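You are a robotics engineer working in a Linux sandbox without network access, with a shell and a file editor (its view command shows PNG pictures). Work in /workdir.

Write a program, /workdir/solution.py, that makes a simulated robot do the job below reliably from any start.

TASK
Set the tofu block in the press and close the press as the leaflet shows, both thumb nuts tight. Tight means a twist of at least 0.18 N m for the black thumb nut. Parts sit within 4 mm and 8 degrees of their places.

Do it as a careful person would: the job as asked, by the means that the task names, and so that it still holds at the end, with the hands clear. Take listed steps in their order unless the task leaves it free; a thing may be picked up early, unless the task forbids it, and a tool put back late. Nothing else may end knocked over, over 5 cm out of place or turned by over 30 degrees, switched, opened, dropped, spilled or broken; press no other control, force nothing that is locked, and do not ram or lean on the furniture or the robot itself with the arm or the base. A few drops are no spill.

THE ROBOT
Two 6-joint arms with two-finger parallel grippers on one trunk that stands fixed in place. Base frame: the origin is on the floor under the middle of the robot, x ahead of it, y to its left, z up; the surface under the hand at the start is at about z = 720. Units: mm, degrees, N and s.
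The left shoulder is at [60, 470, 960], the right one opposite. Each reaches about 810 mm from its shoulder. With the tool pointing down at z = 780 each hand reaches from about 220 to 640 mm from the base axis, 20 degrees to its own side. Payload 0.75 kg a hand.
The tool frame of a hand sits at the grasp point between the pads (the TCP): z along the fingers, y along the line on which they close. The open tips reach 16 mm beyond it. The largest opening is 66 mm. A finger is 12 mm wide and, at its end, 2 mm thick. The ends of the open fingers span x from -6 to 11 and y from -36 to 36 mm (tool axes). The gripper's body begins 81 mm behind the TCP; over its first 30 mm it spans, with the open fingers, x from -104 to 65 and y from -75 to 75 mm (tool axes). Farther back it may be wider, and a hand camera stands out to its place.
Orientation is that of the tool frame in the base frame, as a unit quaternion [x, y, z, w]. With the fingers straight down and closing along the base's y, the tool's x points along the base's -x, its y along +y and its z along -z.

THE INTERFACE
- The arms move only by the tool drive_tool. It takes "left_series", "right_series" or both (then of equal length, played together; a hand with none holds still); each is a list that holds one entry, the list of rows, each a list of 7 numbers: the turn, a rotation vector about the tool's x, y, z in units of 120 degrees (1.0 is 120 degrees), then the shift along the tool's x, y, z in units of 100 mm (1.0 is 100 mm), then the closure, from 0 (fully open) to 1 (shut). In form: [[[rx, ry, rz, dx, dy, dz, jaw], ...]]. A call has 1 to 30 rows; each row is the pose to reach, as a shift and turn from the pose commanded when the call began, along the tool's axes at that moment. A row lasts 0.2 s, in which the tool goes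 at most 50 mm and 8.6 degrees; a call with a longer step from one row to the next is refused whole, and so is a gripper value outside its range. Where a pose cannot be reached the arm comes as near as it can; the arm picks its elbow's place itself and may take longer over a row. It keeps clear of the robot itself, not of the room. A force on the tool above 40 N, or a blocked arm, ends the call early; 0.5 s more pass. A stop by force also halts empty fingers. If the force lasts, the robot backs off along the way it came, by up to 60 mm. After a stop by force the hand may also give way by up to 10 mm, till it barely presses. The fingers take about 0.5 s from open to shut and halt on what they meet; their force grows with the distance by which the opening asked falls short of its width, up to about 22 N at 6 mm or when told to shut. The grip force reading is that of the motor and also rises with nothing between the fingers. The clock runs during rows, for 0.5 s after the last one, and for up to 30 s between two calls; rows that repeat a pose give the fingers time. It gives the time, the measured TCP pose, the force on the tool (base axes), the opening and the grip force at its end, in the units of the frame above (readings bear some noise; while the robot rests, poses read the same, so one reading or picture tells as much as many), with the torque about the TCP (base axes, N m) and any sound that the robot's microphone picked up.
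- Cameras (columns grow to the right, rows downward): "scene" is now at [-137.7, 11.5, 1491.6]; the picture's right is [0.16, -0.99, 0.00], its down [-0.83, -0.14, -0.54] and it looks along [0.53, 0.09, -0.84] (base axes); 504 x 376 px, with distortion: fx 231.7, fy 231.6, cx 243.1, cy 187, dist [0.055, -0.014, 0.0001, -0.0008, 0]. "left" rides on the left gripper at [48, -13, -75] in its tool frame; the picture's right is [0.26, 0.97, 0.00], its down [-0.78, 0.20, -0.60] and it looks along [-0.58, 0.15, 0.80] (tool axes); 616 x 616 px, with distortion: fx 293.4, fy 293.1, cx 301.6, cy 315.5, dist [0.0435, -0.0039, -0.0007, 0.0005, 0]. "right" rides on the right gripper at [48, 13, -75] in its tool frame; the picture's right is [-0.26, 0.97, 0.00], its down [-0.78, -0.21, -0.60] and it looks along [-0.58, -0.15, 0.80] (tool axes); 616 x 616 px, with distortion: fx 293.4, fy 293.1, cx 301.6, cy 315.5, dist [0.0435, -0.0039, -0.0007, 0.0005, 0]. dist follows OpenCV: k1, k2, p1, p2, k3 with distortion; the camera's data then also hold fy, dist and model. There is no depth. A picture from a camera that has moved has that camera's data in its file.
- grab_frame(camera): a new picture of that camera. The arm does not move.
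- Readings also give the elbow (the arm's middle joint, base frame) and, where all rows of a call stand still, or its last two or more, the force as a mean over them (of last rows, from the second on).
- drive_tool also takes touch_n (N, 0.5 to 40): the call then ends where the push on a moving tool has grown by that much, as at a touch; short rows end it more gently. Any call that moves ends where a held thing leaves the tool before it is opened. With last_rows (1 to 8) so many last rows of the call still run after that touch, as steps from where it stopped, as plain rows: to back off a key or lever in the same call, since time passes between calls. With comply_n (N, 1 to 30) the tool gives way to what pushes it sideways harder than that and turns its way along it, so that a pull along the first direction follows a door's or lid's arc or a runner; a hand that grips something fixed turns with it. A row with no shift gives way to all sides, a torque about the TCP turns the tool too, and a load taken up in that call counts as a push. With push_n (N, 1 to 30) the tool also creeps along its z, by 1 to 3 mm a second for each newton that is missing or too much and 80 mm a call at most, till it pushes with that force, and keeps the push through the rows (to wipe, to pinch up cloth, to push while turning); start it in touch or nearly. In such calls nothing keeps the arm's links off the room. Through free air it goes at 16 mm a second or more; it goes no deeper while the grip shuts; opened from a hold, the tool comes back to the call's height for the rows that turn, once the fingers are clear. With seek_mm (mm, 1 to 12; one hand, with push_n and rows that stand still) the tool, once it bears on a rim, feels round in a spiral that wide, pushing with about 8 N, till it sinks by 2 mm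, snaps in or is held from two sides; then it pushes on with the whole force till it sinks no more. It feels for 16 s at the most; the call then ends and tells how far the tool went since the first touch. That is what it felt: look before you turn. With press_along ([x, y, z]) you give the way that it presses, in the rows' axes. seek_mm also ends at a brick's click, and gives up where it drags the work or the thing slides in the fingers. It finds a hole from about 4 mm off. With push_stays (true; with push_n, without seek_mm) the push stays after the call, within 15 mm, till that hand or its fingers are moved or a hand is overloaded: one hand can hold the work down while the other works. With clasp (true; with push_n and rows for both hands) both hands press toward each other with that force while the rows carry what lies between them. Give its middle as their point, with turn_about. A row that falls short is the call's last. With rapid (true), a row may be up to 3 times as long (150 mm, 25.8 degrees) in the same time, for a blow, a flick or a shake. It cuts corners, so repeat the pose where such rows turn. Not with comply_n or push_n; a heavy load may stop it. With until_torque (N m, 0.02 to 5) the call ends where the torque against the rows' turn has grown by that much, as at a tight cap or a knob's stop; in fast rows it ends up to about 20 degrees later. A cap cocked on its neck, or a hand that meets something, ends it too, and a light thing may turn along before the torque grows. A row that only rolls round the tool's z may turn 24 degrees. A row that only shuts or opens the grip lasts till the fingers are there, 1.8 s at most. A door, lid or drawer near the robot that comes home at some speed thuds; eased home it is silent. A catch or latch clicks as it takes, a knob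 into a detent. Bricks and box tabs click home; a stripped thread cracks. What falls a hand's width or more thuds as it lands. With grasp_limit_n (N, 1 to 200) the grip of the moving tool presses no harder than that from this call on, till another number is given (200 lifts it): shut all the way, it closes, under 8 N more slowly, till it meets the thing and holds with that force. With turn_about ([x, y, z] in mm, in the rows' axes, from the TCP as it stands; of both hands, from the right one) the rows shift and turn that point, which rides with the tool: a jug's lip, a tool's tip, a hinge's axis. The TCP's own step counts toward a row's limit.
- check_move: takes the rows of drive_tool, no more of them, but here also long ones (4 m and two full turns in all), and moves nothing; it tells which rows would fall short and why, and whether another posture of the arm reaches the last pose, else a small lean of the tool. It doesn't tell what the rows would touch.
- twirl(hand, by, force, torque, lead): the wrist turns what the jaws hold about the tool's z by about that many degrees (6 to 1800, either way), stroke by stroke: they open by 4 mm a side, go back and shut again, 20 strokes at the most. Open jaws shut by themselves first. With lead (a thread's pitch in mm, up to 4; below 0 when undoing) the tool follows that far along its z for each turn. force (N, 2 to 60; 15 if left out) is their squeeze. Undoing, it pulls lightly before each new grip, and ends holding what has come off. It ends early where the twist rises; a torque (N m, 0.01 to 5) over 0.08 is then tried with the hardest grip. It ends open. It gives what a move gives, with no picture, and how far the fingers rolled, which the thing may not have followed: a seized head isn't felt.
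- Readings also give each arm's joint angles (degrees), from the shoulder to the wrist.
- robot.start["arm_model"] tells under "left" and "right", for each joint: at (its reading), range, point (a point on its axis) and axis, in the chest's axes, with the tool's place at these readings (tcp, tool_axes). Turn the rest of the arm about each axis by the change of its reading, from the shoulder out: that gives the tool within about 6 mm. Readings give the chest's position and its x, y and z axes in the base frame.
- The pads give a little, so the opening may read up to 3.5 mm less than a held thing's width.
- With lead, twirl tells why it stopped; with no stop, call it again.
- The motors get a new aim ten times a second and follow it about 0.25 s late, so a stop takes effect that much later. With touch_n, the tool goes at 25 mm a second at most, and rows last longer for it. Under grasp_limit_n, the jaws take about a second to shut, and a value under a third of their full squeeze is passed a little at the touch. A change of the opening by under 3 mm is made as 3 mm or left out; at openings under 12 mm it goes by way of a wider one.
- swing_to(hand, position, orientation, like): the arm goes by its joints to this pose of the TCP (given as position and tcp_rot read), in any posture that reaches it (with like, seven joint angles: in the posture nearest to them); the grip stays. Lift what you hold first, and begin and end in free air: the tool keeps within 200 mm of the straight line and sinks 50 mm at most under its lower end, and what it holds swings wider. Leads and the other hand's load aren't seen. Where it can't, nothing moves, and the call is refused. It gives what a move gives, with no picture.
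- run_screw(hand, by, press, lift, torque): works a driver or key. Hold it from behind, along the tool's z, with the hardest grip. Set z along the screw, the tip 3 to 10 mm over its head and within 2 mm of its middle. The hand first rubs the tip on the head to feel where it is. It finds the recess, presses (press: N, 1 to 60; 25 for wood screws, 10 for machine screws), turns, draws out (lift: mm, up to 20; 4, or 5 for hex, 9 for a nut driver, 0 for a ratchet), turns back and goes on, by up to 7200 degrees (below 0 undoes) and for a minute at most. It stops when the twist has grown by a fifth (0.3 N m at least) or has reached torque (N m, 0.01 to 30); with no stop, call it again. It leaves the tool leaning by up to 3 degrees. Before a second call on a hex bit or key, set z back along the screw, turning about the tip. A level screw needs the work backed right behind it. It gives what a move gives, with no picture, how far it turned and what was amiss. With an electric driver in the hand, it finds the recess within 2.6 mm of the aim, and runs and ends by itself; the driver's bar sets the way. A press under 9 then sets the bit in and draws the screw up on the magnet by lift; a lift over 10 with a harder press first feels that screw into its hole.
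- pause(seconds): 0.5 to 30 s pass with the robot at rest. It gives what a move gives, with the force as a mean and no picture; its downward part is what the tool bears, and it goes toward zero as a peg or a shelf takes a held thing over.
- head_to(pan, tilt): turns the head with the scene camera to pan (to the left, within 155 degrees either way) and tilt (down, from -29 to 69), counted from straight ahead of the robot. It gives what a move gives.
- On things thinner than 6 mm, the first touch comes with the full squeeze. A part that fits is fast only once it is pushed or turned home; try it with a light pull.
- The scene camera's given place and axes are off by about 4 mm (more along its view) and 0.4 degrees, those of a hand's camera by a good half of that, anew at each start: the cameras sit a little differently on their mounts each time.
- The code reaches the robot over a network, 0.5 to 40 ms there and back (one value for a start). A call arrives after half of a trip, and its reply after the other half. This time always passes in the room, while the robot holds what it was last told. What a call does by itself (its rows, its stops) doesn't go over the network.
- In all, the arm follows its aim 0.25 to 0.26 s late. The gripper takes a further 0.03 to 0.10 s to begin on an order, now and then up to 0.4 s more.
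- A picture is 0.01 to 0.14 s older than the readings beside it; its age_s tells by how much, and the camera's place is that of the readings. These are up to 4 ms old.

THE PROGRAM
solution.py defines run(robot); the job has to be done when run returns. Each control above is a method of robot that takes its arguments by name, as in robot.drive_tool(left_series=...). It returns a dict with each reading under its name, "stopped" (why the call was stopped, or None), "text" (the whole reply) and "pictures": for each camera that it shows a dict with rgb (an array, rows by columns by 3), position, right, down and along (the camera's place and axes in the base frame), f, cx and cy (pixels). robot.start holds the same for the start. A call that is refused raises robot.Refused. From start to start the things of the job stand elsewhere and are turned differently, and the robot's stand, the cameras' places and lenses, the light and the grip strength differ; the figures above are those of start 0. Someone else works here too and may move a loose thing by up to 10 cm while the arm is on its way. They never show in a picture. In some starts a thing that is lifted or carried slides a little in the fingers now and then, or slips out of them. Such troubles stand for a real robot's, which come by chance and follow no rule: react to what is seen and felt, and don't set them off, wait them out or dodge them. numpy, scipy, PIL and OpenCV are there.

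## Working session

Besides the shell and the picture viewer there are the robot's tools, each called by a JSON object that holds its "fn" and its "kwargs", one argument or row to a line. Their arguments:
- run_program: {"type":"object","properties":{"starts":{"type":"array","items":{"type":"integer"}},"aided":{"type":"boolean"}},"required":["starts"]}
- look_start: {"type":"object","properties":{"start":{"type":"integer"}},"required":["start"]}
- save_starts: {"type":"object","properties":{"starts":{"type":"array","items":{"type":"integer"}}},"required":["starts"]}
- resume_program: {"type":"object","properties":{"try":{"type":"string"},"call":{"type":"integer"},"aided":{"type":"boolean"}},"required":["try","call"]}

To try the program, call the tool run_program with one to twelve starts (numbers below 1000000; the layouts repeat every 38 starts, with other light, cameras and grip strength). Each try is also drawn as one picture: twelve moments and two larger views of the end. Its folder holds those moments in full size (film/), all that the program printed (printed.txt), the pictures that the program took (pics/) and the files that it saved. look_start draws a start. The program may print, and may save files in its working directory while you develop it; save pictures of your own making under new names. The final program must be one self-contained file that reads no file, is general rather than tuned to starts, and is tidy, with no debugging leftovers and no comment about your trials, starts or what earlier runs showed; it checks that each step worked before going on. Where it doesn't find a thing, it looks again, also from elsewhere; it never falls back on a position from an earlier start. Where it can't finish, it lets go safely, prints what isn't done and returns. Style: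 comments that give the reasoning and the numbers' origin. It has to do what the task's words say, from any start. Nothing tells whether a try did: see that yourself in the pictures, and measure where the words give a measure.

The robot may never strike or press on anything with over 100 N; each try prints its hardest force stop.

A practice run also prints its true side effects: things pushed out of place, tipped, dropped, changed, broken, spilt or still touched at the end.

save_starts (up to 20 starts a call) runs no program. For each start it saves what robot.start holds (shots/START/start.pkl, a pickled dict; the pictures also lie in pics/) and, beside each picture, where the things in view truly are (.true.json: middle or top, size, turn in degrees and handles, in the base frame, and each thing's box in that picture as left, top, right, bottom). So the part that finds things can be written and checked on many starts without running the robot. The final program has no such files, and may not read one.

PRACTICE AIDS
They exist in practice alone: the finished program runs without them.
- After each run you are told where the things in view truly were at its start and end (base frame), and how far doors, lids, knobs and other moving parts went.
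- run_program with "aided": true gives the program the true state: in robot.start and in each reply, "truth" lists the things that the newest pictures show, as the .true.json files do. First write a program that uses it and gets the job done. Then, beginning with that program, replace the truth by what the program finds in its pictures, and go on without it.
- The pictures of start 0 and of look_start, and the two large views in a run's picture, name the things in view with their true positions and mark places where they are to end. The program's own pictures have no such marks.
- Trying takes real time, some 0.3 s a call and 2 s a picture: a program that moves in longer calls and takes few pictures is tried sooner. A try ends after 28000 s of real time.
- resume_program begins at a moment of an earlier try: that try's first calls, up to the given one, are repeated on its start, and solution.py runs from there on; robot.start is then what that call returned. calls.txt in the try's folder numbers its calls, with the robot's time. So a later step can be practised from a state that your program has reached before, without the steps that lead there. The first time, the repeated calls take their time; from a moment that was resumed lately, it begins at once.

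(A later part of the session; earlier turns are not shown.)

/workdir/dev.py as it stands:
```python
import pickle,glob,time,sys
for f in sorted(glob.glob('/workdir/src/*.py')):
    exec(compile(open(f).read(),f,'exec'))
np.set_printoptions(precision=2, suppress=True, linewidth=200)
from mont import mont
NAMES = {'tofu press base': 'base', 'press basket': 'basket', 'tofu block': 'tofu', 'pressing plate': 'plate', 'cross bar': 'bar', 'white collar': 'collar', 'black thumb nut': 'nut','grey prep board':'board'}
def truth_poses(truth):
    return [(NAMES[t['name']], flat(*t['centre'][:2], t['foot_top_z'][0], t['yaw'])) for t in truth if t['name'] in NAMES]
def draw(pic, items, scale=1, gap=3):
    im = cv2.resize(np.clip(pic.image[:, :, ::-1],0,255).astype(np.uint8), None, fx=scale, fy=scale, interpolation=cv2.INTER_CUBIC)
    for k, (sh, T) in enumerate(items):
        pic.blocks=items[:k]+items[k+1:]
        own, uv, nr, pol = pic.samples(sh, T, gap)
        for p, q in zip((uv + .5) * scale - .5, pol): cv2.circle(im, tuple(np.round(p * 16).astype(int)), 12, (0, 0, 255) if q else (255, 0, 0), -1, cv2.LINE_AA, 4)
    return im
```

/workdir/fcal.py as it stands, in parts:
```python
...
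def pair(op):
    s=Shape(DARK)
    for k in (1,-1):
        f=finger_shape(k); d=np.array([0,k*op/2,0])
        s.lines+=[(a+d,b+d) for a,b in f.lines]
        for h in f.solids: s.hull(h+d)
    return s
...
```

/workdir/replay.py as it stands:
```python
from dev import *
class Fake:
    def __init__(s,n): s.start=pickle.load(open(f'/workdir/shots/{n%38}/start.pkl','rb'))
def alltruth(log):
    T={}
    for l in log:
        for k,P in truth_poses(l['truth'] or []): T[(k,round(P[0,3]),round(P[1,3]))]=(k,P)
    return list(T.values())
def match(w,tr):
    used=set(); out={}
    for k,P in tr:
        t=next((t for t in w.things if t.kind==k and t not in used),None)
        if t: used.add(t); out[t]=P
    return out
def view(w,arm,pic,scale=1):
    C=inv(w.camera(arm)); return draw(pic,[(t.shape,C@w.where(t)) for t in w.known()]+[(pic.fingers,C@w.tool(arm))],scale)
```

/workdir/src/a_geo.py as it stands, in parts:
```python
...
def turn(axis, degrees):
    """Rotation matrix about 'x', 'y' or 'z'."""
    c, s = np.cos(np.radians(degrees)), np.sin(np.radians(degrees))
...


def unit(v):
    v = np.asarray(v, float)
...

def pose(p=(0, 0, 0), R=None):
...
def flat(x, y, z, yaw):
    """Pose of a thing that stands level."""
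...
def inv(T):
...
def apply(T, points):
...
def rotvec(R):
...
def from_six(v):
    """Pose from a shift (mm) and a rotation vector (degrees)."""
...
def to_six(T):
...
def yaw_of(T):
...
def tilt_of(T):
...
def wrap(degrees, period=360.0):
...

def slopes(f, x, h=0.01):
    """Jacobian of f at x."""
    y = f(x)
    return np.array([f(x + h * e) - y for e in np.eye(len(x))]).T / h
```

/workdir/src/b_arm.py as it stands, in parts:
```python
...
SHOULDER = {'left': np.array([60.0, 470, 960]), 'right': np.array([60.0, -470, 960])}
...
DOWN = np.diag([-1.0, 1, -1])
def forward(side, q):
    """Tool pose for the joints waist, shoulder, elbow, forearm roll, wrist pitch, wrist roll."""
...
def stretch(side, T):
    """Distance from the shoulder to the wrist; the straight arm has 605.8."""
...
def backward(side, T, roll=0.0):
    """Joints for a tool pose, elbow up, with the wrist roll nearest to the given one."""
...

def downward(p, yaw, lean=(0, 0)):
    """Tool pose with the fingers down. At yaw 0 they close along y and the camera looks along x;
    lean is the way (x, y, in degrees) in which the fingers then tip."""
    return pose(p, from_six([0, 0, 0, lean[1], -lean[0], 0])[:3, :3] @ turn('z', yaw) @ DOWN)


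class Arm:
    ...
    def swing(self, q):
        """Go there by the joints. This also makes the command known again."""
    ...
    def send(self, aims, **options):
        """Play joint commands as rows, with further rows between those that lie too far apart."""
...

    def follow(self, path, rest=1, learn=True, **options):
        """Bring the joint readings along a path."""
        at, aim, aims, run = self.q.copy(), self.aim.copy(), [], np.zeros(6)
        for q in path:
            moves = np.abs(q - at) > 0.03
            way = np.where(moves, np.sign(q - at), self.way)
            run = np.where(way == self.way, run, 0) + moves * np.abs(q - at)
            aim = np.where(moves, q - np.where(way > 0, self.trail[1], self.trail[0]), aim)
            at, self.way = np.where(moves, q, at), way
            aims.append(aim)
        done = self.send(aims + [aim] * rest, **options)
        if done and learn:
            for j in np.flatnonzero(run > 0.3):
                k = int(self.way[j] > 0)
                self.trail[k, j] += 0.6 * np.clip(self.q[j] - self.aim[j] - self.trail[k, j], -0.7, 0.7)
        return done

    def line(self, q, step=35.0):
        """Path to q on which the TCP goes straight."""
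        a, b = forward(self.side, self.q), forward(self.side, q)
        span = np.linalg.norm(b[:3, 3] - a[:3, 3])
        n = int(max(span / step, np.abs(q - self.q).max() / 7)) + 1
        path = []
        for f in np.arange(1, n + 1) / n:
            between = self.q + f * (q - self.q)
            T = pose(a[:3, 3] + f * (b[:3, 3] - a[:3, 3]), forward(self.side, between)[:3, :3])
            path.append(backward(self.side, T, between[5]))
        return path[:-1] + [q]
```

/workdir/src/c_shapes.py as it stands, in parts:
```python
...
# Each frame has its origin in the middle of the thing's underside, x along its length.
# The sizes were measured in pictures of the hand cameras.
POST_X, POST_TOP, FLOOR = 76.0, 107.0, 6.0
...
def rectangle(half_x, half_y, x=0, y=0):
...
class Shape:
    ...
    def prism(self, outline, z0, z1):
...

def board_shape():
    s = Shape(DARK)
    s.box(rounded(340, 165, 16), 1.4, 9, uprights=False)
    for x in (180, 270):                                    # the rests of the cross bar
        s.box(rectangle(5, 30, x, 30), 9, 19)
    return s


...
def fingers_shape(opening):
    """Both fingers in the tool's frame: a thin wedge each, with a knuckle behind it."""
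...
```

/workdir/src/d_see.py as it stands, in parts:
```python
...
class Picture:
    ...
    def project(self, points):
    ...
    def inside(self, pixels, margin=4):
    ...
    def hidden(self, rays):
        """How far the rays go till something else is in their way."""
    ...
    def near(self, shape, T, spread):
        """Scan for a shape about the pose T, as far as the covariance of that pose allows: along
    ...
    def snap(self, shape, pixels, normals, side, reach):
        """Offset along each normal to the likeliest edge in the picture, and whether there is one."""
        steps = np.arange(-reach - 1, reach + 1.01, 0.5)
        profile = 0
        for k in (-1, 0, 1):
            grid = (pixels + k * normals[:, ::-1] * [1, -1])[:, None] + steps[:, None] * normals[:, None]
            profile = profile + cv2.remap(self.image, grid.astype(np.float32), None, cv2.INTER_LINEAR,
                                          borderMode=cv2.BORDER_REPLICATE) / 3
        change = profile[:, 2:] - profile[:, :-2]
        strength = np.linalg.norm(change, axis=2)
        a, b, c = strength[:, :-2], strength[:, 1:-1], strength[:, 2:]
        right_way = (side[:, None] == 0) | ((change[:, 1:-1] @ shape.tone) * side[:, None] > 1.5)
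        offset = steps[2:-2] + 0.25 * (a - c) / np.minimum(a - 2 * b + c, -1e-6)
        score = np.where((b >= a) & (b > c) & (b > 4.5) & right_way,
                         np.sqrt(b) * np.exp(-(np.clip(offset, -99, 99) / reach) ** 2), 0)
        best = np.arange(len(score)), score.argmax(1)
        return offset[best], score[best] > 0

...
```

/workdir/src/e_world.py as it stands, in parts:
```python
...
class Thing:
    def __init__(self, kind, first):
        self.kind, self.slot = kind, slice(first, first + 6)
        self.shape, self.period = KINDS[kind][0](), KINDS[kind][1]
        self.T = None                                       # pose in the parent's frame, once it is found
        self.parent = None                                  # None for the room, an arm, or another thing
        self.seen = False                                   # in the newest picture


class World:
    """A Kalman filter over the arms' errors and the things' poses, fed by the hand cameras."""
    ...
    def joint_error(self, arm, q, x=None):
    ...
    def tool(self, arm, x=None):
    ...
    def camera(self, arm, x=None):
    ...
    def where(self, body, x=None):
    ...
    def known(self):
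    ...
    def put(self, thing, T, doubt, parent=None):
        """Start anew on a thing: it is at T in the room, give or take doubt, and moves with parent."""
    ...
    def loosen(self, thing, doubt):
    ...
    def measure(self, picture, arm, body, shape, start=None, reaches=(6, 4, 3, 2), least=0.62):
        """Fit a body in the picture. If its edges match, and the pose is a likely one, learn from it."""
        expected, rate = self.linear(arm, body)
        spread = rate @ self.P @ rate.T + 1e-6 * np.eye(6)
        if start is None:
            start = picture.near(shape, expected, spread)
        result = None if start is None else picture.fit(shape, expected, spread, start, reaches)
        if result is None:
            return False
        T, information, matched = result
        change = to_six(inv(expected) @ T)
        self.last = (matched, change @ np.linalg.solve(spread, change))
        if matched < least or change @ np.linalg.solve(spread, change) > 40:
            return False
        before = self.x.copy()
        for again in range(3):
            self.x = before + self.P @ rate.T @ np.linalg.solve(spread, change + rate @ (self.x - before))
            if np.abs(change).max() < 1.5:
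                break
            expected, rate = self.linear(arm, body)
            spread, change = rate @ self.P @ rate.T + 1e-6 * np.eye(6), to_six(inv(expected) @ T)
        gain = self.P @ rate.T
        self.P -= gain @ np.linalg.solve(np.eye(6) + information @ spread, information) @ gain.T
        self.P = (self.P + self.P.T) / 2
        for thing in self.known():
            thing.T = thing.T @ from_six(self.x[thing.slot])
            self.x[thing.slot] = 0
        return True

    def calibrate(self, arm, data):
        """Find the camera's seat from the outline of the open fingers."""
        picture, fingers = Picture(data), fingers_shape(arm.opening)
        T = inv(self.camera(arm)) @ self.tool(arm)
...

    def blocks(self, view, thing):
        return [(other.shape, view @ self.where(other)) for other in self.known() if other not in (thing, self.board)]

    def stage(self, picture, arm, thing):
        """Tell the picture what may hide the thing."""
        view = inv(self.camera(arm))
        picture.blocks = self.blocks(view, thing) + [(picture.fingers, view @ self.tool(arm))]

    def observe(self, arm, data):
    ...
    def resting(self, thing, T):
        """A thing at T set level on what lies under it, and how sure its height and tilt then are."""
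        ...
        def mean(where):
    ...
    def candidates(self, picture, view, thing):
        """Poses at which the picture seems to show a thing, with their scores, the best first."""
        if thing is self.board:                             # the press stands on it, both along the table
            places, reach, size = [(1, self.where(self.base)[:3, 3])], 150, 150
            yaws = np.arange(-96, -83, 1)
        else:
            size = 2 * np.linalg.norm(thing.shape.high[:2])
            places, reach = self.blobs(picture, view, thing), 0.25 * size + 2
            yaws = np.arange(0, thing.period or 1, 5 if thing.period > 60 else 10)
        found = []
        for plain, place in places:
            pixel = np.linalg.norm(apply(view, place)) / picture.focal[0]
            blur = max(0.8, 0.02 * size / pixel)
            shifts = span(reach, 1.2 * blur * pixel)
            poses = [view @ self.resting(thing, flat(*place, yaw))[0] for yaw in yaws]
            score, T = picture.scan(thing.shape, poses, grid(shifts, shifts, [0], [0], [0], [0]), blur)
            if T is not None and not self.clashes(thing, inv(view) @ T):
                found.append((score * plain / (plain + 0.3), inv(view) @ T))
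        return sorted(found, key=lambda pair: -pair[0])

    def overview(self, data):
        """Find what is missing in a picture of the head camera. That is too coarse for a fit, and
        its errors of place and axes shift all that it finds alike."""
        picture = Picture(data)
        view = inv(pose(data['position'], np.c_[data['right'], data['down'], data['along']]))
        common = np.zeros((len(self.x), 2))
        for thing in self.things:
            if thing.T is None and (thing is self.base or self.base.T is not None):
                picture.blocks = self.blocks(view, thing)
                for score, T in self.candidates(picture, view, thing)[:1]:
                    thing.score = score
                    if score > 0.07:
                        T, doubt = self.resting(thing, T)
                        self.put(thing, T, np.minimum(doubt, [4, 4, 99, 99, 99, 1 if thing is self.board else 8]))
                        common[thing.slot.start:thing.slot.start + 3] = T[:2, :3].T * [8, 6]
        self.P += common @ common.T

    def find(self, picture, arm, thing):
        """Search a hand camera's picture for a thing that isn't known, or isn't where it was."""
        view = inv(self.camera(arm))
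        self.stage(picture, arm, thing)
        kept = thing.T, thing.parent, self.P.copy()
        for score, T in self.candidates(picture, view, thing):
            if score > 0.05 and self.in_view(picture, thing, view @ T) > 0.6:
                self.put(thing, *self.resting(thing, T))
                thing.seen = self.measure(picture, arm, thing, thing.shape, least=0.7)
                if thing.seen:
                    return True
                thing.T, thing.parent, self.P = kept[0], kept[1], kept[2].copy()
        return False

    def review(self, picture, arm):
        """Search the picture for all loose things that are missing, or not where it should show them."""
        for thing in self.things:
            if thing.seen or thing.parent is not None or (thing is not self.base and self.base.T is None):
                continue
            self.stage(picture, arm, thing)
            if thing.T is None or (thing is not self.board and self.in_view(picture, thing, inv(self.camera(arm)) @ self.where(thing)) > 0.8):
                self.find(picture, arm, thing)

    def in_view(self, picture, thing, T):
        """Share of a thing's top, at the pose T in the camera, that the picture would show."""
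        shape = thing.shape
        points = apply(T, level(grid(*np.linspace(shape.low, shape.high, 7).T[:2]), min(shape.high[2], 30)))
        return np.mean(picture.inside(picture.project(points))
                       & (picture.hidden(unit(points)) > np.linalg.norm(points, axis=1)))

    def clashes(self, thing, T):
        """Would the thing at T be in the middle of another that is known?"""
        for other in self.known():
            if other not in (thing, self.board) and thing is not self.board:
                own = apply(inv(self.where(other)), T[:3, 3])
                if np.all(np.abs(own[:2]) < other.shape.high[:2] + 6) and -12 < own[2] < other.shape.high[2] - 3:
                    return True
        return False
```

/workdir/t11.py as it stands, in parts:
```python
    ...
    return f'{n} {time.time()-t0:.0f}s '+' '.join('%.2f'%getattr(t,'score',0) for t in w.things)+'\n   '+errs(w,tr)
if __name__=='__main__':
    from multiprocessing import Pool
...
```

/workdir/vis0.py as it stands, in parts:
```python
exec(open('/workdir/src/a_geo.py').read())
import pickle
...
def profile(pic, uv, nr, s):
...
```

View /workdir/v/a.png

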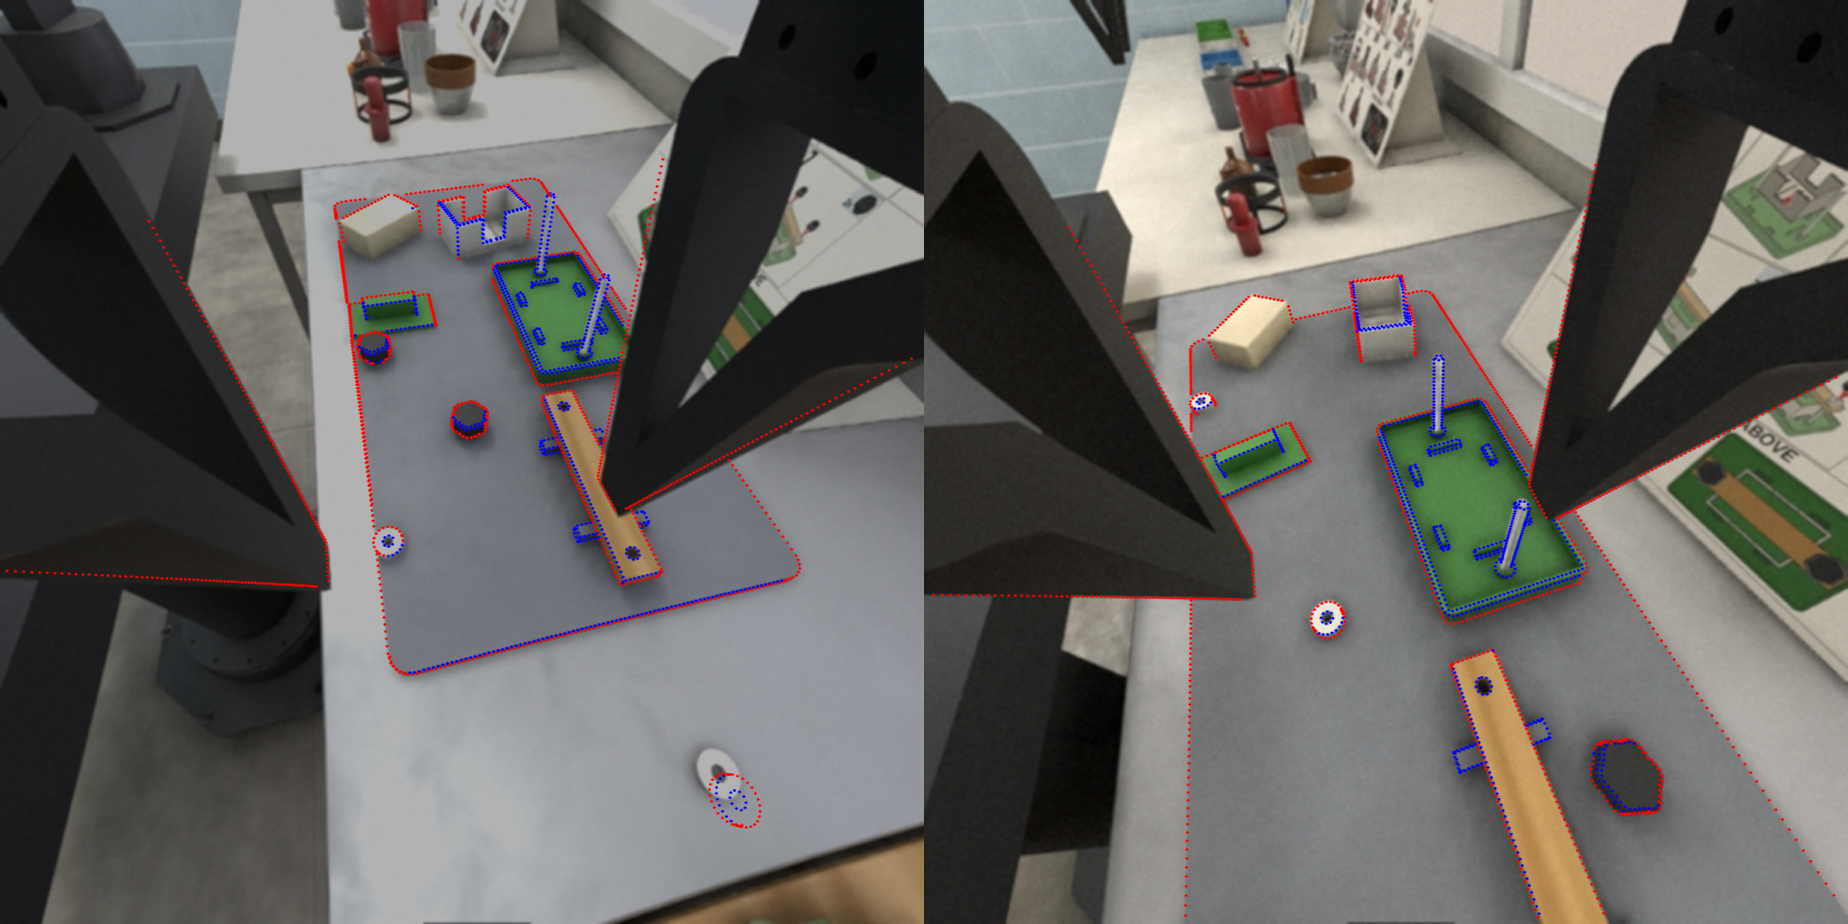

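```bash
cd /workdir; python3 - <<'E'
s=open('src/d_see.py').read()
s=s.replace('''        strength = np.linalg.norm(change, axis=2)
''','''        toned = (np.log(profile[:, 2:] + 12) - np.log(profile[:, :-2] + 12)) @ shape.tone * side[:, None]
        strength = np.linalg.norm(change, axis=2) + (100 * np.maximum(toned, 0) if shape.tone.min() < 0 < shape.tone.max() else 0)
''')
s=s.replace("((change[:, 1:-1] @ shape.tone) * side[:, None] > 1.5)","(toned[:, 1:-1] > 0.008)")
open('src/d_see.py','w').write(s)
s=open('src/e_world.py').read()
s=s.replace('''        self.seen = False                                   # in the newest picture
''','''        self.seen = False                                   # in the newest picture
        self.sure = False                                   # a hand camera has confirmed it
''')
s=s.replace('''for other in self.known() if other not in (thing, self.board)]''','''for other in self.known()
                if other not in (thing, self.board) and (other.sure or not thing.sure and head)]''')
s=s.replace("def blocks(self, view, thing):","def blocks(self, view, thing, head=False):")
s=s.replace("(other.sure or not thing.sure and head)","(other.sure or head)")
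s=s.replace("picture.blocks = self.blocks(view, thing)\n","picture.blocks = self.blocks(view, thing, True)\n")
s=s.replace('''        for thing in self.known():
            self.stage(picture, arm, thing)
            self.last = None
            thing.seen = self.measure(picture, arm, thing, thing.shape)
            thing.last = self.last
''','''        for thing in self.known():
            self.stage(picture, arm, thing)
            self.last = None
            thing.seen = self.large(picture, thing, inv(self.camera(arm)) @ self.where(thing)) and self.measure(
                picture, arm, thing, thing.shape, least=0.62 if thing.sure else 0.7)
            thing.sure |= thing.seen
            thing.last = self.last
''')
s=s.replace('''            if T is not None and not self.clashes(thing, inv(view) @ T):
''','''            if T is not None:
''')
s=s.replace('''                for score, T in self.candidates(picture, view, thing)[:1]:
                    thing.score = score
                    if score > 0.07:
''','''                for score, T in self.candidates(picture, view, thing):
                    if score > 0.07 and not self.clashes(thing, T):
''')
s=s.replace('''* [8, 6]
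''','''* [8, 6]
                        break
''')
s=s.replace('''            if score > 0.05 and self.in_view(picture, thing, view @ T) > 0.6:
                self.put(thing, *self.resting(thing, T))
                thing.seen = self.measure(picture, arm, thing, thing.shape, least=0.7)
                if thing.seen:
                    return True
''','''            if score > 0.05 and self.in_view(picture, thing, view @ T) > 0.6 and not any(o.sure for o in self.clashes(thing, T)):
                self.put(thing, *self.resting(thing, T))
                if self.measure(picture, arm, thing, thing.shape, least=0.72):
                    thing.seen = thing.sure = True
                    for other in self.clashes(thing, self.where(thing)):
                        other.T = None
                    return True
''')
s=s.replace('''                self.find(picture, arm, thing)

''','''                if not self.find(picture, arm, thing):
                    thing.T, thing.sure = thing.T if thing.sure else None, False

    def large(self, picture, thing, T):
        """Does the thing, at the pose T in the camera, show large enough to be told?"""
        return thing.shape.high[1] * picture.focal[0] / np.linalg.norm(T[:3, 3]) > 7.5

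''')
s=s.replace('''        return np.mean(picture.inside(picture.project(points))
                       & (picture.hidden(unit(points)) > np.linalg.norm(points, axis=1)))''','''        return self.large(picture, thing, T) * np.mean(picture.inside(picture.project(points))
                                                       & (picture.hidden(unit(points)) > np.linalg.norm(points, axis=1)))''')
a=s.index("    def clashes(self")
s=s[:a]+'''    def clashes(self, thing, T):
        """The known things in whose middle the thing would be at T."""
        def within(other):
            own = apply(inv(self.where(other)), T[:3, 3])
            return np.all(np.abs(own[:2]) < other.shape.high[:2] + 6) and -12 < own[2] < other.shape.high[2] - 3

        return [other for other in self.known() if self.board not in (thing, other) and other is not thing and within(other)]
'''
open('src/e_world.py','w').write(s)
E
export OMP_NUM_THREADS=1 OPENBLAS_NUM_THREADS=1; python3 t11.py 0 11 30;  python3 t11.py
```

```text
0 12s  base(-11 3 0 0) boar(-9 7 0 0) bar(-12 10 -1 0) plat(-9 6 0 2) tofu(-9 7 0 -1) bask(-202 -466 0 48) nut(-9 5 0 -11) nut(-10 6 0 -8) coll(-5 3 0 -0) coll(136 566 0 -0)
l0 base0.60+ boar0.78 plat0.96 tofu0.79 nut0.91 coll0.41!
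l1 base0.60+ boar0.85 bar1.00 plat0.99 nut0.92 nut0.92 coll0.41!
l2 base0.93 boar0.95 plat0.96 tofu1.00 nut0.82 coll0.41!
l3 base0.98 boar0.90 tofu0.98 + coll0.41!
l4 base0.99 boar1.00 plat0.77 tofu0.86 bask0.91 coll0.41!
r0 base0.70 boar0.95 bar0.94 plat0.98 tofu0.84 bask0.77 nut0.96 nut0.83 coll0.98 coll0.41+
r1 base0.67 boar0.97 bar0.96 plat0.98 tofu0.98 bask0.85 nut0.95
r2 base0.97 boar0.98 bar0.94 plat0.97 nut0.74 coll0.94
r3 base0.98 boar0.96 bar0.98 coll0.64 coll0.90
r4 base1.00 boar0.89 bar0.99 nut0.86 coll0.73 coll0.78
    base(1 -6 0 -0) boar(1 -5 -0 -0) bar(-0 -6 -1 -0) plat(1 -5 0 -0) tofu(2 -5 0 0) bask(2 -6 -0 -0) nut(1 -5 -0 -0) nut(-0 -5 0 -1) coll(-1 -6 -0 -0) coll(-1 -5 -0 0)
11 12s  base(11 12 0 0) boar(3 12 0 0) bar(5 13 -1 0) plat(9 10 0 2) tofu(-90 7 0 1) bask(137 14 -4 65) nut(5 9 0 -3) nut(4 10 0 9) coll(12 10 0 -0) coll(263 315 12 -0)
l0 base0.79 boar0.76 plat0.96 tofu0.38! bask0.44! nut0.94 nut0.95 coll0.35!
l1 base0.79 boar0.75 bar0.73 plat0.92 tofu0.38! bask0.38! nut0.87 nut0.92 coll0.31!
l2 base0.94 boar0.69 plat0.96 tofu0.38! bask0.18! nut0.80 nut0.77 coll0.96 coll0.31!
l3 base0.93 boar0.59! plat0.95 tofu0.38+ bask0.22+ nut0.78 nut0.89 coll0.31!
l4 boar0.84 plat0.95 tofu0.97 bask0.99 nut0.84 coll0.31!
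r0 base0.68 boar0.57! bar0.81 plat0.93 tofu0.71 bask0.88 nut0.93 nut0.94 coll0.77 coll0.31!
r1 base0.84 boar0.47! bar0.95 plat0.96 tofu0.91 bask0.92 nut0.86 nut0.86 coll0.93 coll0.31!
r2 base0.94 boar0.69 bar0.99 plat0.94 nut0.91 nut0.83 coll0.89 coll0.31!
r3 base0.99 boar0.94 bar0.92 nut0.73 coll0.97 coll0.31!
r4 base1.00 boar0.94 bar1.00 nut0.89 coll0.85 coll0.31!
    base(-1 4 0 1) boar(-1 3 -0 1) bar(2 3 -1 1) plat(-3 1 0 1) tofu(-4 4 -0 0) bask(-4 3 0 1) nut(-1 2 -0 1) nut(-0 2 -0 1) coll(2 2 -0 0) collar:MISSING
30 7s  base(5 8 0 0) boar(1 3 0 0) bar(-1 7 -1 0) plat(1 3 0 2) tofu(2 8 0 -0) bask(7 9 0 -1) nut(-1 4 0 -9) nut(1 4 0 -8) coll(5 2 0 -0) coll(5 2 0 -0)
l0 base0.85 boar0.70! plat0.85 tofu1.00 bask0.95 nut0.94 nut0.92
l1 base0.60! boar0.72 bar0.72 plat0.85 tofu0.99 bask0.96 nut0.93 nut0.90
l2 base0.72 boar0.97 plat0.91 tofu0.90 bask0.81 nut0.83 nut0.77
l3 base0.98 boar1.00 plat0.97 tofu0.98 bask0.94
l4 boar0.91 plat0.78 tofu0.90 bask0.96
r0 base0.73 boar0.93 bar0.79 plat0.93 tofu0.84 bask0.63 nut0.89 nut0.75 coll0.51! coll0.71
r1 base0.83 boar0.91 bar0.98 plat0.85 tofu0.94 bask0.80 nut0.85 nut0.70 coll0.51+
r2 base0.71 boar0.93 bar0.98 plat0.96 nut0.85 nut0.80 coll0.71
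r3 base0.99 boar0.96 bar0.97 nut0.78 coll0.59!
r4 boar0.78 bar0.98 nut0.85 coll0.60+ coll0.62!
    base(-4 1 0 -0) boar(-4 1 -0 -0) bar(-4 1 -1 -0) plat(-4 1 -0 0) tofu(-4 2 0 -0) bask(-4 2 -0 -0) nut(-4 1 -0 -1) nut(-4 1 0 0) coll(-1 5 -2 -0) collar:MISSING
0 12s 
    base(1 -6 0 -0) boar(1 -5 -0 -0) bar(-0 -6 -1 -0) plat(1 -5 0 -0) tofu(2 -5 0 0) bask(2 -6 -0 -0) nut(1 -5 -0 -0) nut(-0 -5 0 -1) coll(-1 -6 -0 -0) coll(-1 -5 -0 0)
3 7s 
    base(-0 1 0 -0) boar(-1 2 -0 0) bar(-1 2 -1 -0) plat(-1 1 -0 0) tofu(-1 2 -0 -0) bask(-1 2 -0 0) nut(-1 1 -0 -0) nut(-1 2 0 -0) coll(-1 1 -0 0) collar:MISSING
6 9s 
    base(5 -1 0 -0) boar(5 -1 -0 -0) bar(4 -1 -0 -0) plat(5 -1 0 -1) tofu(7 -1 0 -1) bask(6 -2 -0 -1) nut(3 -1 -0 -0) nut(4 -2 0 -0) coll(4 -1 0 -0) coll(6 -1 0 0)
9 7s 
    base(5 -1 0 -0) boar(4 -1 -0 -0) bar(4 -0 -0 -0) plat(5 -0 -0 -0) tofu(5 -0 0 0) bask(5 -0 -0 0) nut(4 -0 -0 -2) nut(4 -1 -0 8) coll(4 -1 -0 -0) coll(4 0 -0 0)
11 11s 
    base(-1 4 0 1) boar(-1 3 -0 1) bar(2 3 -1 1) plat(-3 1 0 1) tofu(-4 4 -0 0) bask(-4 3 0 1) nut(-1 2 -0 1) nut(-0 2 -0 1) coll(2 2 -0 0) collar:MISSING
13 6s 
    base(1 -3 0 -0) boar(1 -2 -0 -0) bar(1 -2 -0 -0) plat(1 -2 -0 -0) tofu(2 -2 -0 0) bask(2 -3 -0 -1) nut(1 -3 -0 -0) nut(0 -3 -0 -0) coll(0 -2 0 0) coll(0 -2 -0 0)
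15 7s 
    base(4 2 0 -0) boar(4 2 -0 -0) bar(3 2 -0 -0) plat(5 2 -0 -0) tofu(4 2 -0 -1) bask(5 2 -0 -0) nut(3 2 -0 -0) nut(3 2 -0 -1) coll(5 2 -0 -0) coll(1 4 9 0)
30 6s 
    base(-4 1 0 -0) boar(-4 1 -0 -0) bar(-4 1 -1 -0) plat(-4 1 -0 0) tofu(-4 2 0 -0) bask(-4 2 -0 -0) nut(-4 1 -0 -1) nut(-4 1 0 0) coll(-1 5 -2 -0) collar:MISSING
33 10s 
    base(-4 4 0 0) boar(-4 3 -0 0) bar(-3 3 -0 0) plat(-5 3 0 -0) tofu(-5 3 0 0) bask(-5 3 -0 0) nut(-3 3 0 0) nut(-5 2 0 1) coll(-3 3 -0 0) coll(-3 3 -0 -0)
36 6s 
    base(2 -1 0 0) boar(1 -1 -0 0) bar(1 -0 -0 0) plat(1 -1 -0 -0) tofu(1 -1 -0 -0) bask(1 -1 -0 -0) nut(1 -1 -0 3) nut(1 -0 0 0) coll(1 -1 -0 0) coll(1 -1 -0 0)
```

```bash
cd /workdir; python3 - <<'E'
s=open('src/c_shapes.py').read()
s=s.replace('''

def board_shape():''','''
    def distance(self, points):
        """About how far the nearest of some points is from the solids (below 0: inside)."""
        points = points[np.all((points > self.low - 30) & (points < self.high + 30), axis=1)]
        return np.maximum.reduceat(points @ self.planes[:, :3].T + self.planes[:, 3], self.firsts, axis=1).min(initial=30)

    @cached_property
    def cloud(self):
        """Points about 4 mm apart along the solids' edges and across their faces."""
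        points = []
        for solid in self.solids:
            for triangle in solid[ConvexHull(solid).simplices]:
                points += [np.linspace(a, b, 2 + int(np.linalg.norm(b - a) / 4)) for a, b in zip(triangle, triangle[[1, 2, 0]])]
        points = np.concatenate(points)
        return points[np.unique((points / 3).round(), axis=0, return_index=True)[1]]


def gap(a, T, b, U):
    """Room between the shape a at the pose T and the shape b at U, up to 30 mm."""
    if np.linalg.norm(T[:3, 3] - U[:3, 3]) > 30 + sum(np.linalg.norm(np.maximum(-s.low, s.high)) for s in (a, b)):
        return 30
    return min(a.distance(apply(inv(T) @ U, b.cloud)), b.distance(apply(inv(U) @ T, a.cloud)))


def board_shape():''')
s+='''

@cache
def hand_shape(opening):
    """The fingers with the gripper's body, as the robot's description bounds it."""
    s = fingers_shape(opening)
    s.prism(rectangle(84.5, 75, -19.5), -111, -81)
    s.prism(rectangle(22, 36, 48), -100, -62)               # the camera, on either hand
    return s
'''
open('src/c_shapes.py','w').write(s)
s=open('src/a_geo.py').read()
s="from functools import cache, cached_property\n\n"+s.replace("\n\n\n\ndef slopes","\n\n\ndef slopes")
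open('src/a_geo.py','w').write(s)
s=open('src/b_arm.py').read()
a=s.index("    def line(self")
s=s[:a]+'''    def line(self, start, q, step):
        """Path between two sets of joints on which the TCP goes straight."""
        a, b = forward(self.side, start), forward(self.side, q)
        n = int(max(np.linalg.norm(b[:3, 3] - a[:3, 3]) / step, np.abs(q - start).max() / 7)) + 1
        path = []
        for f in np.arange(1, n) / n:
            between = start + f * (q - start)
            T = pose(a[:3, 3] + f * (b[:3, 3] - a[:3, 3]), forward(self.side, between)[:3, :3])
            path.append(backward(self.side, within_reach(self.side, T, 602), between[5]))
        return path + [q]

    def grip(self, opening, force=200):
        """Open the fingers so far (mm), or shut them with at most that force."""
        self.jaw = float(1 - opening / 66)
        return self.send([self.aim] * (1 if opening else 4), grasp_limit_n=force)
'''
s=s.replace('''def downward(''','''def within_reach(side, T, reach):
    """The pose, leaning outward about the TCP as far as it must to keep the wrist that near."""
    for _ in range(60):
        if stretch(side, T) <= reach:
            break
        axis = unit(np.cross(T[:3, 2], T[:3, 3] - SHOULDER[side]))
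        T = pose(T[:3, 3], from_six(np.r_[0, 0, 0, axis * (0.1 + (stretch(side, T) - reach) / 4)])[:3, :3] @ T[:3, :3])
    return T


def downward(''')
s=s.replace("def follow(self, path, rest=1, learn=True, **options):","def follow(self, path, learn=0.3, **options):")
s=s.replace("aims + [aim] * rest","aims + [aim]").replace("np.flatnonzero(run > 0.3)","np.flatnonzero(run > learn)")
open('src/b_arm.py','w').write(s)
E
cat > src/f_plan.py <<'E'


# ---------------------------------------------------------------- how to hold things, and where

REACH = 592                                                 # of the wrist; it leaves the elbow 25 degrees of bend
TIP = np.array([3.0, 0, 15.75])                             # the middle between the fingertips

# Per kind: the width between the fingers, their opening before and after, and the grip's force.
# Tofu keeps a dent from 7 N on. The base is pinched aslant, so a hard grip would tip it.
HOLD = {'base': (7, 26, 6), 'basket': (3, 22, 200), 'tofu': (56, 66, 4.5), 'plate': (16, 36, 200),
        'bar': (30, 50, 200), 'collar': (24, 42, 200), 'nut': (33, 52, 200)}

# Height of each part's underside in the closed press: floor 6, basket's bottom 3, tofu 36,
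# plate with rib 28, bar 12, collar 10. Then the height at which it first meets what guides it.
SEATS = {'basket': (6, 13), 'tofu': (9, 52), 'plate': (45, 52), 'bar': (73, POST_TOP), 'collar': (85, POST_TOP), 'nut': (95, POST_TOP)}


@cache
def grips(kind):
    """Tool poses in a thing's frame, each with its cost, the cheapest first. The fingers may lean
    about the line on which they close, since the pads stay flat; leaning across it is a last resort."""
    leans, slants = (0, 6, -6, 12, -12, 18, -18, 24, -24, 30, -30), (0, 6, -6)
    if kind == 'base':                                      # by the middle of a long rim, leaning clear of the posts
        spots = [((x, 56 * k, 9), a, k * (1 if a else -1) * slant, abs(x) / 3 + slant)
                 for x in (0, 12, -12) for k in (1, -1) for a in (0, 180) for slant in (12, 18, 24, 30)]
        leans, slants = (0, 6, -6), (0,)
    elif kind == 'basket':                                  # by a long wall, with most of it before the camera
        spots = [((32 * k, 31.5 * j, 27), 90 - 90 * k, 0, 0) for k in (1, -1) for j in (1, -1)]
    elif kind == 'bar':
        spots = [((x, 0, -2), a, 0, abs(x) / 2.5) for x in (0, 12, -12, 24, -24) for a in (0, 180)]
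    elif kind in ('tofu', 'plate'):                         # the tofu's fingers come to stand in the basket's slots
        spots = [((0, 0, 18 if kind == 'tofu' else 10), a, 0, 0) for a in (0, 180)]
    else:                                                   # a nut by two opposite dales
        spots = [((0, 0, 6 if kind == 'nut' else 2.5), a, 0, 0) for a in range(30, 390, 60 if kind == 'nut' else 15)]
        slants = (0,)
    tip = TIP * [0, 1, 1] if kind == 'nut' else TIP         # a nut has to lie on the wrist's axis
    found = [(cost + abs(lean) + 5 * abs(more),
              pose(point, turn('z', azimuth) @ turn('x', slant + more) @ turn('y', -lean) @ DOWN) @ pose(-tip))
             for point, azimuth, slant, cost in spots for lean in leans for more in slants]
    return sorted(found, key=lambda pair: pair[0])


def alike(thing, T):
    """The poses in which a thing looks as it does at T."""
    return [T @ flat(0, 0, 0, yaw) for yaw in range(0, 360, 15 if thing.period < 180 else 180)]


class Planner(World):
    """Chooses the arm, the grip and the places for each move."""

    def seat(self, thing, post=0):
        """Where a part belongs, with the base where it is now."""
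        return self.where(self.base) @ pose((post * POST_X, 0, SEATS[thing.kind][0]))

    def obstacles(self, but):
        return [(thing.shape, self.where(thing)) for thing in self.known() if thing is not but and thing is not self.board]

    def strain(self, arm, T, thing, obstacles):
        """Cost of having the open hand at T: for a stretched arm, a wrist near its stops, little room."""
        long, q = stretch(arm.side, T), backward(arm.side, T)
        if not 230 < long < REACH or abs(q[5]) > 158 or not 18 < q[4] < 120 or abs(q[3]) > 75:
            return np.inf
        hand = hand_shape(HOLD[thing.kind][1])
        room = min([gap(hand, T, *other) for other in obstacles], default=30)
        board = self.where(self.board)
        points = apply(inv(board) @ T, hand.cloud)
        for x in (180, 270):                                # the bar's rests
            room = min(room, np.max(np.abs(points - [x, 30, 0]) - [5, 30, 19], axis=1).min())
        room = min(room, np.min(205 + 0.25 * points[:, 2] - points[:, 1]))      # the leaflet leans back behind the board
        if room < 2.5:
            return np.inf
        return 3 * max(0, 10 - room) + max(0, long - 575) / 3 + max(0, abs(q[5]) - 100) / 10

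    def route(self, thing, start, goal, upright=False, arms=None):
        """The best arm, grip and goal pose to take a thing from start to goal, with the cost; or None."""
        obstacles, best = self.obstacles(thing), None
        goals = [goal] if thing is self.base else alike(thing, goal)
        for arm in arms or self.arms:
            if max(np.linalg.norm(T[:2, 3] - SHOULDER[arm.side][:2]) for T in (start, goal)) > 780:
                continue
            for cost, G in grips(thing.kind):
                if best and cost >= best[0] or upright and cost > 0:
                    break
                ends = sorted((end for end in goals if stretch(arm.side, end @ G) < REACH),
                              key=lambda end: abs(backward(arm.side, end @ G)[5]))
                cost += self.strain(arm, start @ G, thing, obstacles) if ends else np.inf
                for end in ends:
                    if cost == np.inf or best and cost >= best[0]:
                        break
                    strain = self.strain(arm, end @ G, thing, obstacles)
                    if cost + strain < (best[0] if best else np.inf):
                        best = (cost + strain, arm, G, end)
        return best
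E
cat > src/g_move.py <<'E'


# ---------------------------------------------------------------- moving hands and things

SAFE = 900.0                                                # height of the TCP at which a load clears the posts
SLIP = [0.7, 0.7, 0.7, 1.5, 1.5, 1.5]                       # how far a load may shift in the fingers between two pictures


class Setback(Exception):
    """A step has gone wrong in a way that another try may mend."""


def raised(T, height):
    return pose((0, 0, height)) @ T


class Hands(Planner):
    """Moves that go by what the cameras have shown."""

    def load(self, arm):
        return next((thing for thing in self.known() if thing.parent is arm), None)

    def look(self, arm):
        reply = self.robot.grab_frame(camera=arm.side)
        if self.load(arm):
            self.loosen(self.load(arm), SLIP)
        self.review(self.observe(arm, reply['pictures'][arm.side]), arm)

    def joints(self, arm, T, roll=0.0):
        """The readings at which the tool truly is at T."""
        true = backward(arm.side, within_reach(arm.side, T, 599), roll)
        return true - self.joint_error(arm, true - self.joint_error(arm, true))

    def go(self, arm, *poses, step=35.0, learn=0.3):
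        """Straight from pose to pose."""
        path = [arm.q]
        for T in poses:
            path += arm.line(path[-1], self.joints(arm, T), step)
        if not arm.follow(path[1:], learn):
            raise Setback('the arm was stopped: ' + arm.reply['stopped'])

    def travel(self, arm, T):
        """Up, over all things and down to T; the other hand makes way first."""
        other = self.arms[arm is self.left]
        if np.linalg.norm(self.tool(other)[:3, 3] - parked(other.side)[:3, 3]) > 60:
            self.park(other)
        now = self.tool(arm)
        if np.linalg.norm(now[:2, 3] - T[:2, 3]) < 15 and np.linalg.norm(rotvec(inv(now) @ T)) < 12:
            return self.go(arm, T)
        self.go(arm, *[raised(U, SAFE - U[2, 3]) for U in (now, T) if U[2, 3] < SAFE], T)

    def park(self, arm):
        now = self.tool(arm)
        self.go(arm, raised(now, max(0, SAFE + 30 - now[2, 3])), parked(arm.side), step=42)

    def settle(self, arm, goal, point, within):
        """Bring a point of the tool plumb over its goal, and the tool to the goal's heading.

        The wrist does that alone: its joints stick far less than the big ones, and a millimetre
        costs only 0.3 degrees of tilt.
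        """
        for _ in range(5):
            def miss(wrist):
                q = np.r_[arm.q[:3], wrist]
                T = forward(arm.side, q + self.joint_error(arm, q))
                return np.r_[(apply(T, point) - apply(goal, point))[:2], rotvec(T @ inv(goal))[2]]

            now = miss(arm.q[3:])
            print('   settle', now.round(2), 'z', round(self.tool(arm)[2, 3] - goal[2, 3], 1))
            if np.linalg.norm(now) < within:
                return
            arm.follow([np.r_[arm.q[:3], arm.q[3:] - np.linalg.solve(slopes(miss, arm.q[3:]), now)]], learn=0.03)

    def sink(self, arm, goal, point, step=6.0):
        """Bring a point of the tool down to its goal, with the tool turned as it is. Returns how far short it stays."""
        now = self.tool(arm)
        self.go(arm, pose(apply(goal, point) - apply(now, point)) @ now, step=step, learn=0)
        miss = apply(self.tool(arm), point) - apply(goal, point)
        print('   sink', miss.round(2))
        return miss[2]

    def pick(self, arm, thing, G):
        """Take a thing with the grip G."""
        width, opening, force = HOLD[thing.kind]
        planned = self.where(thing)
        depth = min(thing.shape.high[2], 46 if thing is self.basket else 19 if thing is self.base else 99) - apply(G, TIP)[2]
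        self.travel(arm, planned @ G @ pose((0, 0, -depth - 45)))
        for height in (depth + 45, depth + 8):
            if height < depth + 45:
                self.go(arm, self.where(thing) @ G @ pose((0, 0, -height)), step=12)
            self.look(arm)
            if not thing.seen or np.linalg.norm(self.where(thing)[:3, 3] - planned[:3, 3]) > 15:
                raise Setback('the %s is not where it was' % thing.kind)
            arm.grip(opening)
        goal = self.where(thing) @ G
        self.settle(arm, goal @ pose((0, 0, -height)), TIP, 1.2)
        self.sink(arm, goal, TIP)
        arm.grip(0, force)
        print('   gripped', arm.opening, arm.reply[arm.side + '_grip_force'])
        self.put(thing, self.where(thing), [2, 2, 1.5, 4, 4, 4], arm)

    def place(self, arm, thing, goal, entry):
        """Lower the load to a goal, which is a function of the newest pictures."""
        def tool_goal(height):
            return raised(goal(), height) @ inv(thing.T)

        self.look(arm)
        self.travel(arm, tool_goal(entry + 30))
        self.look(arm)
        self.go(arm, tool_goal(entry + 5), step=8)
        self.look(arm)
        self.settle(arm, tool_goal(entry + 5), thing.T[:3, 3], 0.4)
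        self.look(arm)
        self.settle(arm, tool_goal(entry + 5), thing.T[:3, 3], 0.4)
        self.sink(arm, tool_goal(max(entry - 6, -1)), thing.T[:3, 3], 3)
        self.look(arm)
        if entry > 8:
            self.sink(arm, tool_goal(-1), thing.T[:3, 3], 4)
            self.look(arm)

    def release(self, arm, thing, parent):
        self.put(thing, self.where(thing), [1, 1, 1.5, 1.5, 1.5, 1.5], parent)
        arm.grip(HOLD[thing.kind][1], HOLD[thing.kind][2])
        self.go(arm, self.tool(arm) @ pose((0, 0, -60)), step=15)
        arm.grip(66)
        self.look(arm)


def parked(side):
    """Beside the board, out of the head camera's and the other hand's way."""
    return downward((300, 430 if side == 'left' else -430, 1000), 0)
E
cat > devlog.py <<'E'

# ---- dev logging
import pickle, time, os
np.set_printoptions(precision=2, suppress=True, linewidth=200)
NAMES = {'tofu press base': 'base', 'press basket': 'basket', 'tofu block': 'tofu', 'pressing plate': 'plate', 'cross bar': 'bar', 'white collar': 'collar', 'black thumb nut': 'nut','grey prep board':'board'}
class Spy:
    def __init__(s, robot):
        s.r=robot; s.start=robot.start; s.Refused=robot.Refused; s.n=0; s.last=None; s.t=0
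    def __getattr__(s,name):
        f=getattr(s.r,name)
        def call(**kw):
            s.n+=1; rep=f(**kw); s.last=rep; s.t=rep.get('time_s',s.t)
            if rep.get('stopped'): print('   [%d] %s STOPPED: %s'%(s.n,name,rep['stopped']))
            if 'sound' in rep['text'].lower() or 'hear' in rep['text'].lower(): print('   [%d] sound'%s.n,[l for l in rep['text'].split('\n') if 'sound' in l.lower() or 'hear' in l.lower()])
            return rep
        return call
LOG=[]
_observe=World.observe
def observe(self,arm,data):
    state=dict(x=self.x.copy(),P=self.P.copy(),looked=[a.looked_from for a in self.arms],things=[(t.T,None if t.parent is None else t.parent.side if isinstance(t.parent,Arm) else self.things.index(t.parent),t.sure) for t in self.things],q=[a.q for a in self.arms],seat=[a.seat for a in self.arms])
    pic=_observe(self,arm,data)
    truth=self.robot.last.get('truth')
    C=inv(self.camera(arm))
    LOG.append(dict(side=arm.side,pic=data,truth=truth,q=arm.q.copy(),opening=arm.opening,state=state,call=self.robot.n,
        poses=[(t.kind,C@self.where(t)) for t in self.known()],tool=C@self.tool(arm)))
    s='  pic%d [%d] %s z%.0f '%(len(LOG)-1,self.robot.n,arm.side[0],self.tool(arm)[2,3])+' '.join('%s%.2f%s'%(t.kind[:4],t.last[0],'' if t.seen else '!') for t in self.known() if getattr(t,'last',None))
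    held=[t for t in self.known() if t.parent is arm]
    if held:
        t=held[0]; E=inv(self.where(self.base))@self.where(t); s+=' | held %s rel %s'%(to_six(inv(getattr(self,'G',np.eye(4))@np.eye(4))@inv(t.T)).round(1),np.r_[E[:3,3],wrap(yaw_of(E),180),tilt_of(E)].round(1))
        if truth:
            tp=[(NAMES[u['name']],flat(*u['centre'][:2],u['foot_top_z'][0],u['yaw'])) for u in truth if u['name'] in NAMES]
            B=[P for k,P in tp if k=='base']; H=[P for k,P in tp if k==t.kind]
            if B: self.trueB=B[0]
            if H and hasattr(self,'trueB'):
                B=self.trueB
                if abs(wrap(yaw_of(B)-yaw_of(self.where(self.base))))>90: B=B@flat(0,0,0,180)
                F=min((inv(B)@P for P in H),key=lambda F:np.linalg.norm(F[:3,3]-E[:3,3])); s+=' true %s'%np.r_[F[:3,3],wrap(yaw_of(F),180)].round(1)
    print(s)
    return pic
World.observe=observe
_run=run
def run(robot):
    t0=time.time(); spy=Spy(robot)
    try: _run(spy)
    finally:
        for l in LOG: l['pic']=dict(l['pic'],rgb=cv2.imencode('.png',l['pic']['rgb'])[1])
        pickle.dump(LOG,open('log.pkl','wb')); print('calls',spy.n,'pics',len(LOG),'sim %.0f real %.0f'%(spy.t,time.time()-t0))
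E
cat > exp3.py <<'E'

def run(robot):
    w=Hands(robot)
    for a in w.arms: a.swing(backward(a.side,parked(a.side)))
    robot.head_to(pan=0,tilt=55)
    r=robot.grab_frame(camera='scene'); print(list(r)); w.overview(r['pictures']['scene'])
    for a in w.arms:
        m=1 if a.side=='left' else -1
        for k,(p,yaw) in enumerate((((400,330,1000),-90),((400,130,1000),-90),((380,80,960),-20),((330,300,980),0))):
            w.travel(a,downward((p[0],m*p[1],p[2]),m*yaw))
            if k==0: print(list(a.reply),list(a.reply['pictures'])); print('cal',w.calibrate(a,robot.grab_frame(camera=a.side)['pictures'][a.side]))
            w.look(a)
    for t,post in ((w.basket,0),(w.tofu,0),(w.plate,0),(w.bar,0)):
        rt=w.route(t,w.where(t),w.seat(t,post))
        print(t.kind,rt and (rt[0],rt[1].side,to_six(rt[2])))
        if not rt: break
        _,a,G,end=rt; w.G=G
        w.pick(a,t,G); rel=inv(w.where(w.base))@end
        w.go(a,raised(w.tool(a),30),step=10)
        w.place(a,t,lambda:w.where(w.base)@rel,SEATS[t.kind][1]-SEATS[t.kind][0])
        w.release(a,t,w.base)
        print('   placed',to_six(inv(rel)@t.T))
    for a in w.arms: w.park(a)
E
cat > mk.sh <<'E'
#!/bin/bash
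# mk.sh [extra files]: build solution.py
cat src/*.py "$@" > solution.py && python3 -c "compile(open('solution.py').read(),'s','exec')"
E
chmod +x mk.sh; ./mk.sh exp3.py devlog.py
cat > t13.py <<'E'
from replay import *
import json
def world(n):
    w=Planner(Fake(n)); tr=json.load(open(glob.glob(f'shots/{n}/pics/*scene*.true.json')[0])); tr=tr if isinstance(tr,list) else tr['things']
    for t,P in match(w,truth_poses(tr)).items(): w.put(t,P,[1]*6); t.sure=True
    return w
if __name__=='__main__':
  for n in (13,15,0):
    w=world(n)
    for t in (w.basket,w.tofu,w.plate,w.bar):
        t0=time.time(); r=w.route(t,w.where(t),w.seat(t)); print(n,t.kind,r and (round(r[0],1),r[1].side,to_six(r[2]),tilt_of(r[2])),round(time.time()-t0,2))
        if r: w.put(t,r[3],[1]*6)
E
ls shots/0/pics; python3 t13.py
```

```text
000_left.json
000_left.png
000_left.true.json
000_right.json
000_right.png
000_right.true.json
000_scene.json
000_scene.png
000_scene.true.json
13 basket (np.float64(5.5), 'left', array([ 35.  , -31.5 ,  42.75,   0.  , 180.  ,   0.  ]), np.float64(180.0)) 0.11
13 tofu (np.float64(50.4), 'left', array([ -3.  ,   1.65,  33.66, 174.  ,  -0.  ,  -0.  ]), np.float64(174.0)) 0.28
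13 plate (np.float64(0.7), 'left', array([ -3.  ,   0.  ,  25.75, 180.  ,  -0.  ,   0.  ]), np.float64(180.0)) 0.02
13 bar (np.float64(28.9), 'left', array([ -3.67,   0.  ,  13.61,   0.  , 156.  ,   0.  ]), np.float64(156.0)) 0.05
15 basket (np.float64(5.5), 'left', array([ 35.  ,  31.5 ,  42.75,   0.  , 180.  ,   0.  ]), np.float64(180.0)) 0.1
15 tofu (np.float64(50.4), 'left', array([  -3.  ,   -1.65,   33.66, -174.  ,    0.  ,   -0.  ]), np.float64(174.0)) 0.24
15 plate (np.float64(0.7), 'left', array([ -3.  ,   0.  ,  25.75, 180.  ,  -0.  ,   0.  ]), np.float64(180.0)) 0.01
15 bar (np.float64(28.9), 'left', array([ -3.67,   0.  ,  13.61,   0.  , 156.  ,   0.  ]), np.float64(156.0)) 0.03
0 basket (np.float64(11.2), 'left', array([ 35.  ,  31.5 ,  42.75,   0.  , 180.  ,   0.  ]), np.float64(180.0)) 0.07
0 tofu None 0.15
0 plate (np.float64(20.2), 'left', array([   6.21,    0.  ,   24.78,   -0.  , -168.  ,   -0.  ]), np.float64(168.00000000000003)) 0.02
0 bar (np.float64(28.9), 'right', array([   3.67,   -0.  ,   13.61, -176.07,    0.  ,   37.42]), np.float64(156.0)) 0.08
```

```bash
cd /workdir; sed -i "s/TIP = np.array(\[3.0, 0, 15.75\])/TIP = np.array([2.0, 0, 15.75])/; s/18 if kind == 'tofu'/19 if kind == 'tofu'/" src/f_plan.py; python3 t13.py | grep tofu; ./mk.sh exp3.py devlog.py
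```

```text
13 tofu (np.float64(21.5), 'left', array([ -2.  ,   0.  ,  34.75, 180.  ,  -0.  ,   0.  ]), np.float64(180.0)) 0.12
15 tofu (np.float64(21.5), 'left', array([ -2.  ,   0.  ,  34.75, 180.  ,  -0.  ,   0.  ]), np.float64(180.0)) 0.09
0 tofu None 0.15
```

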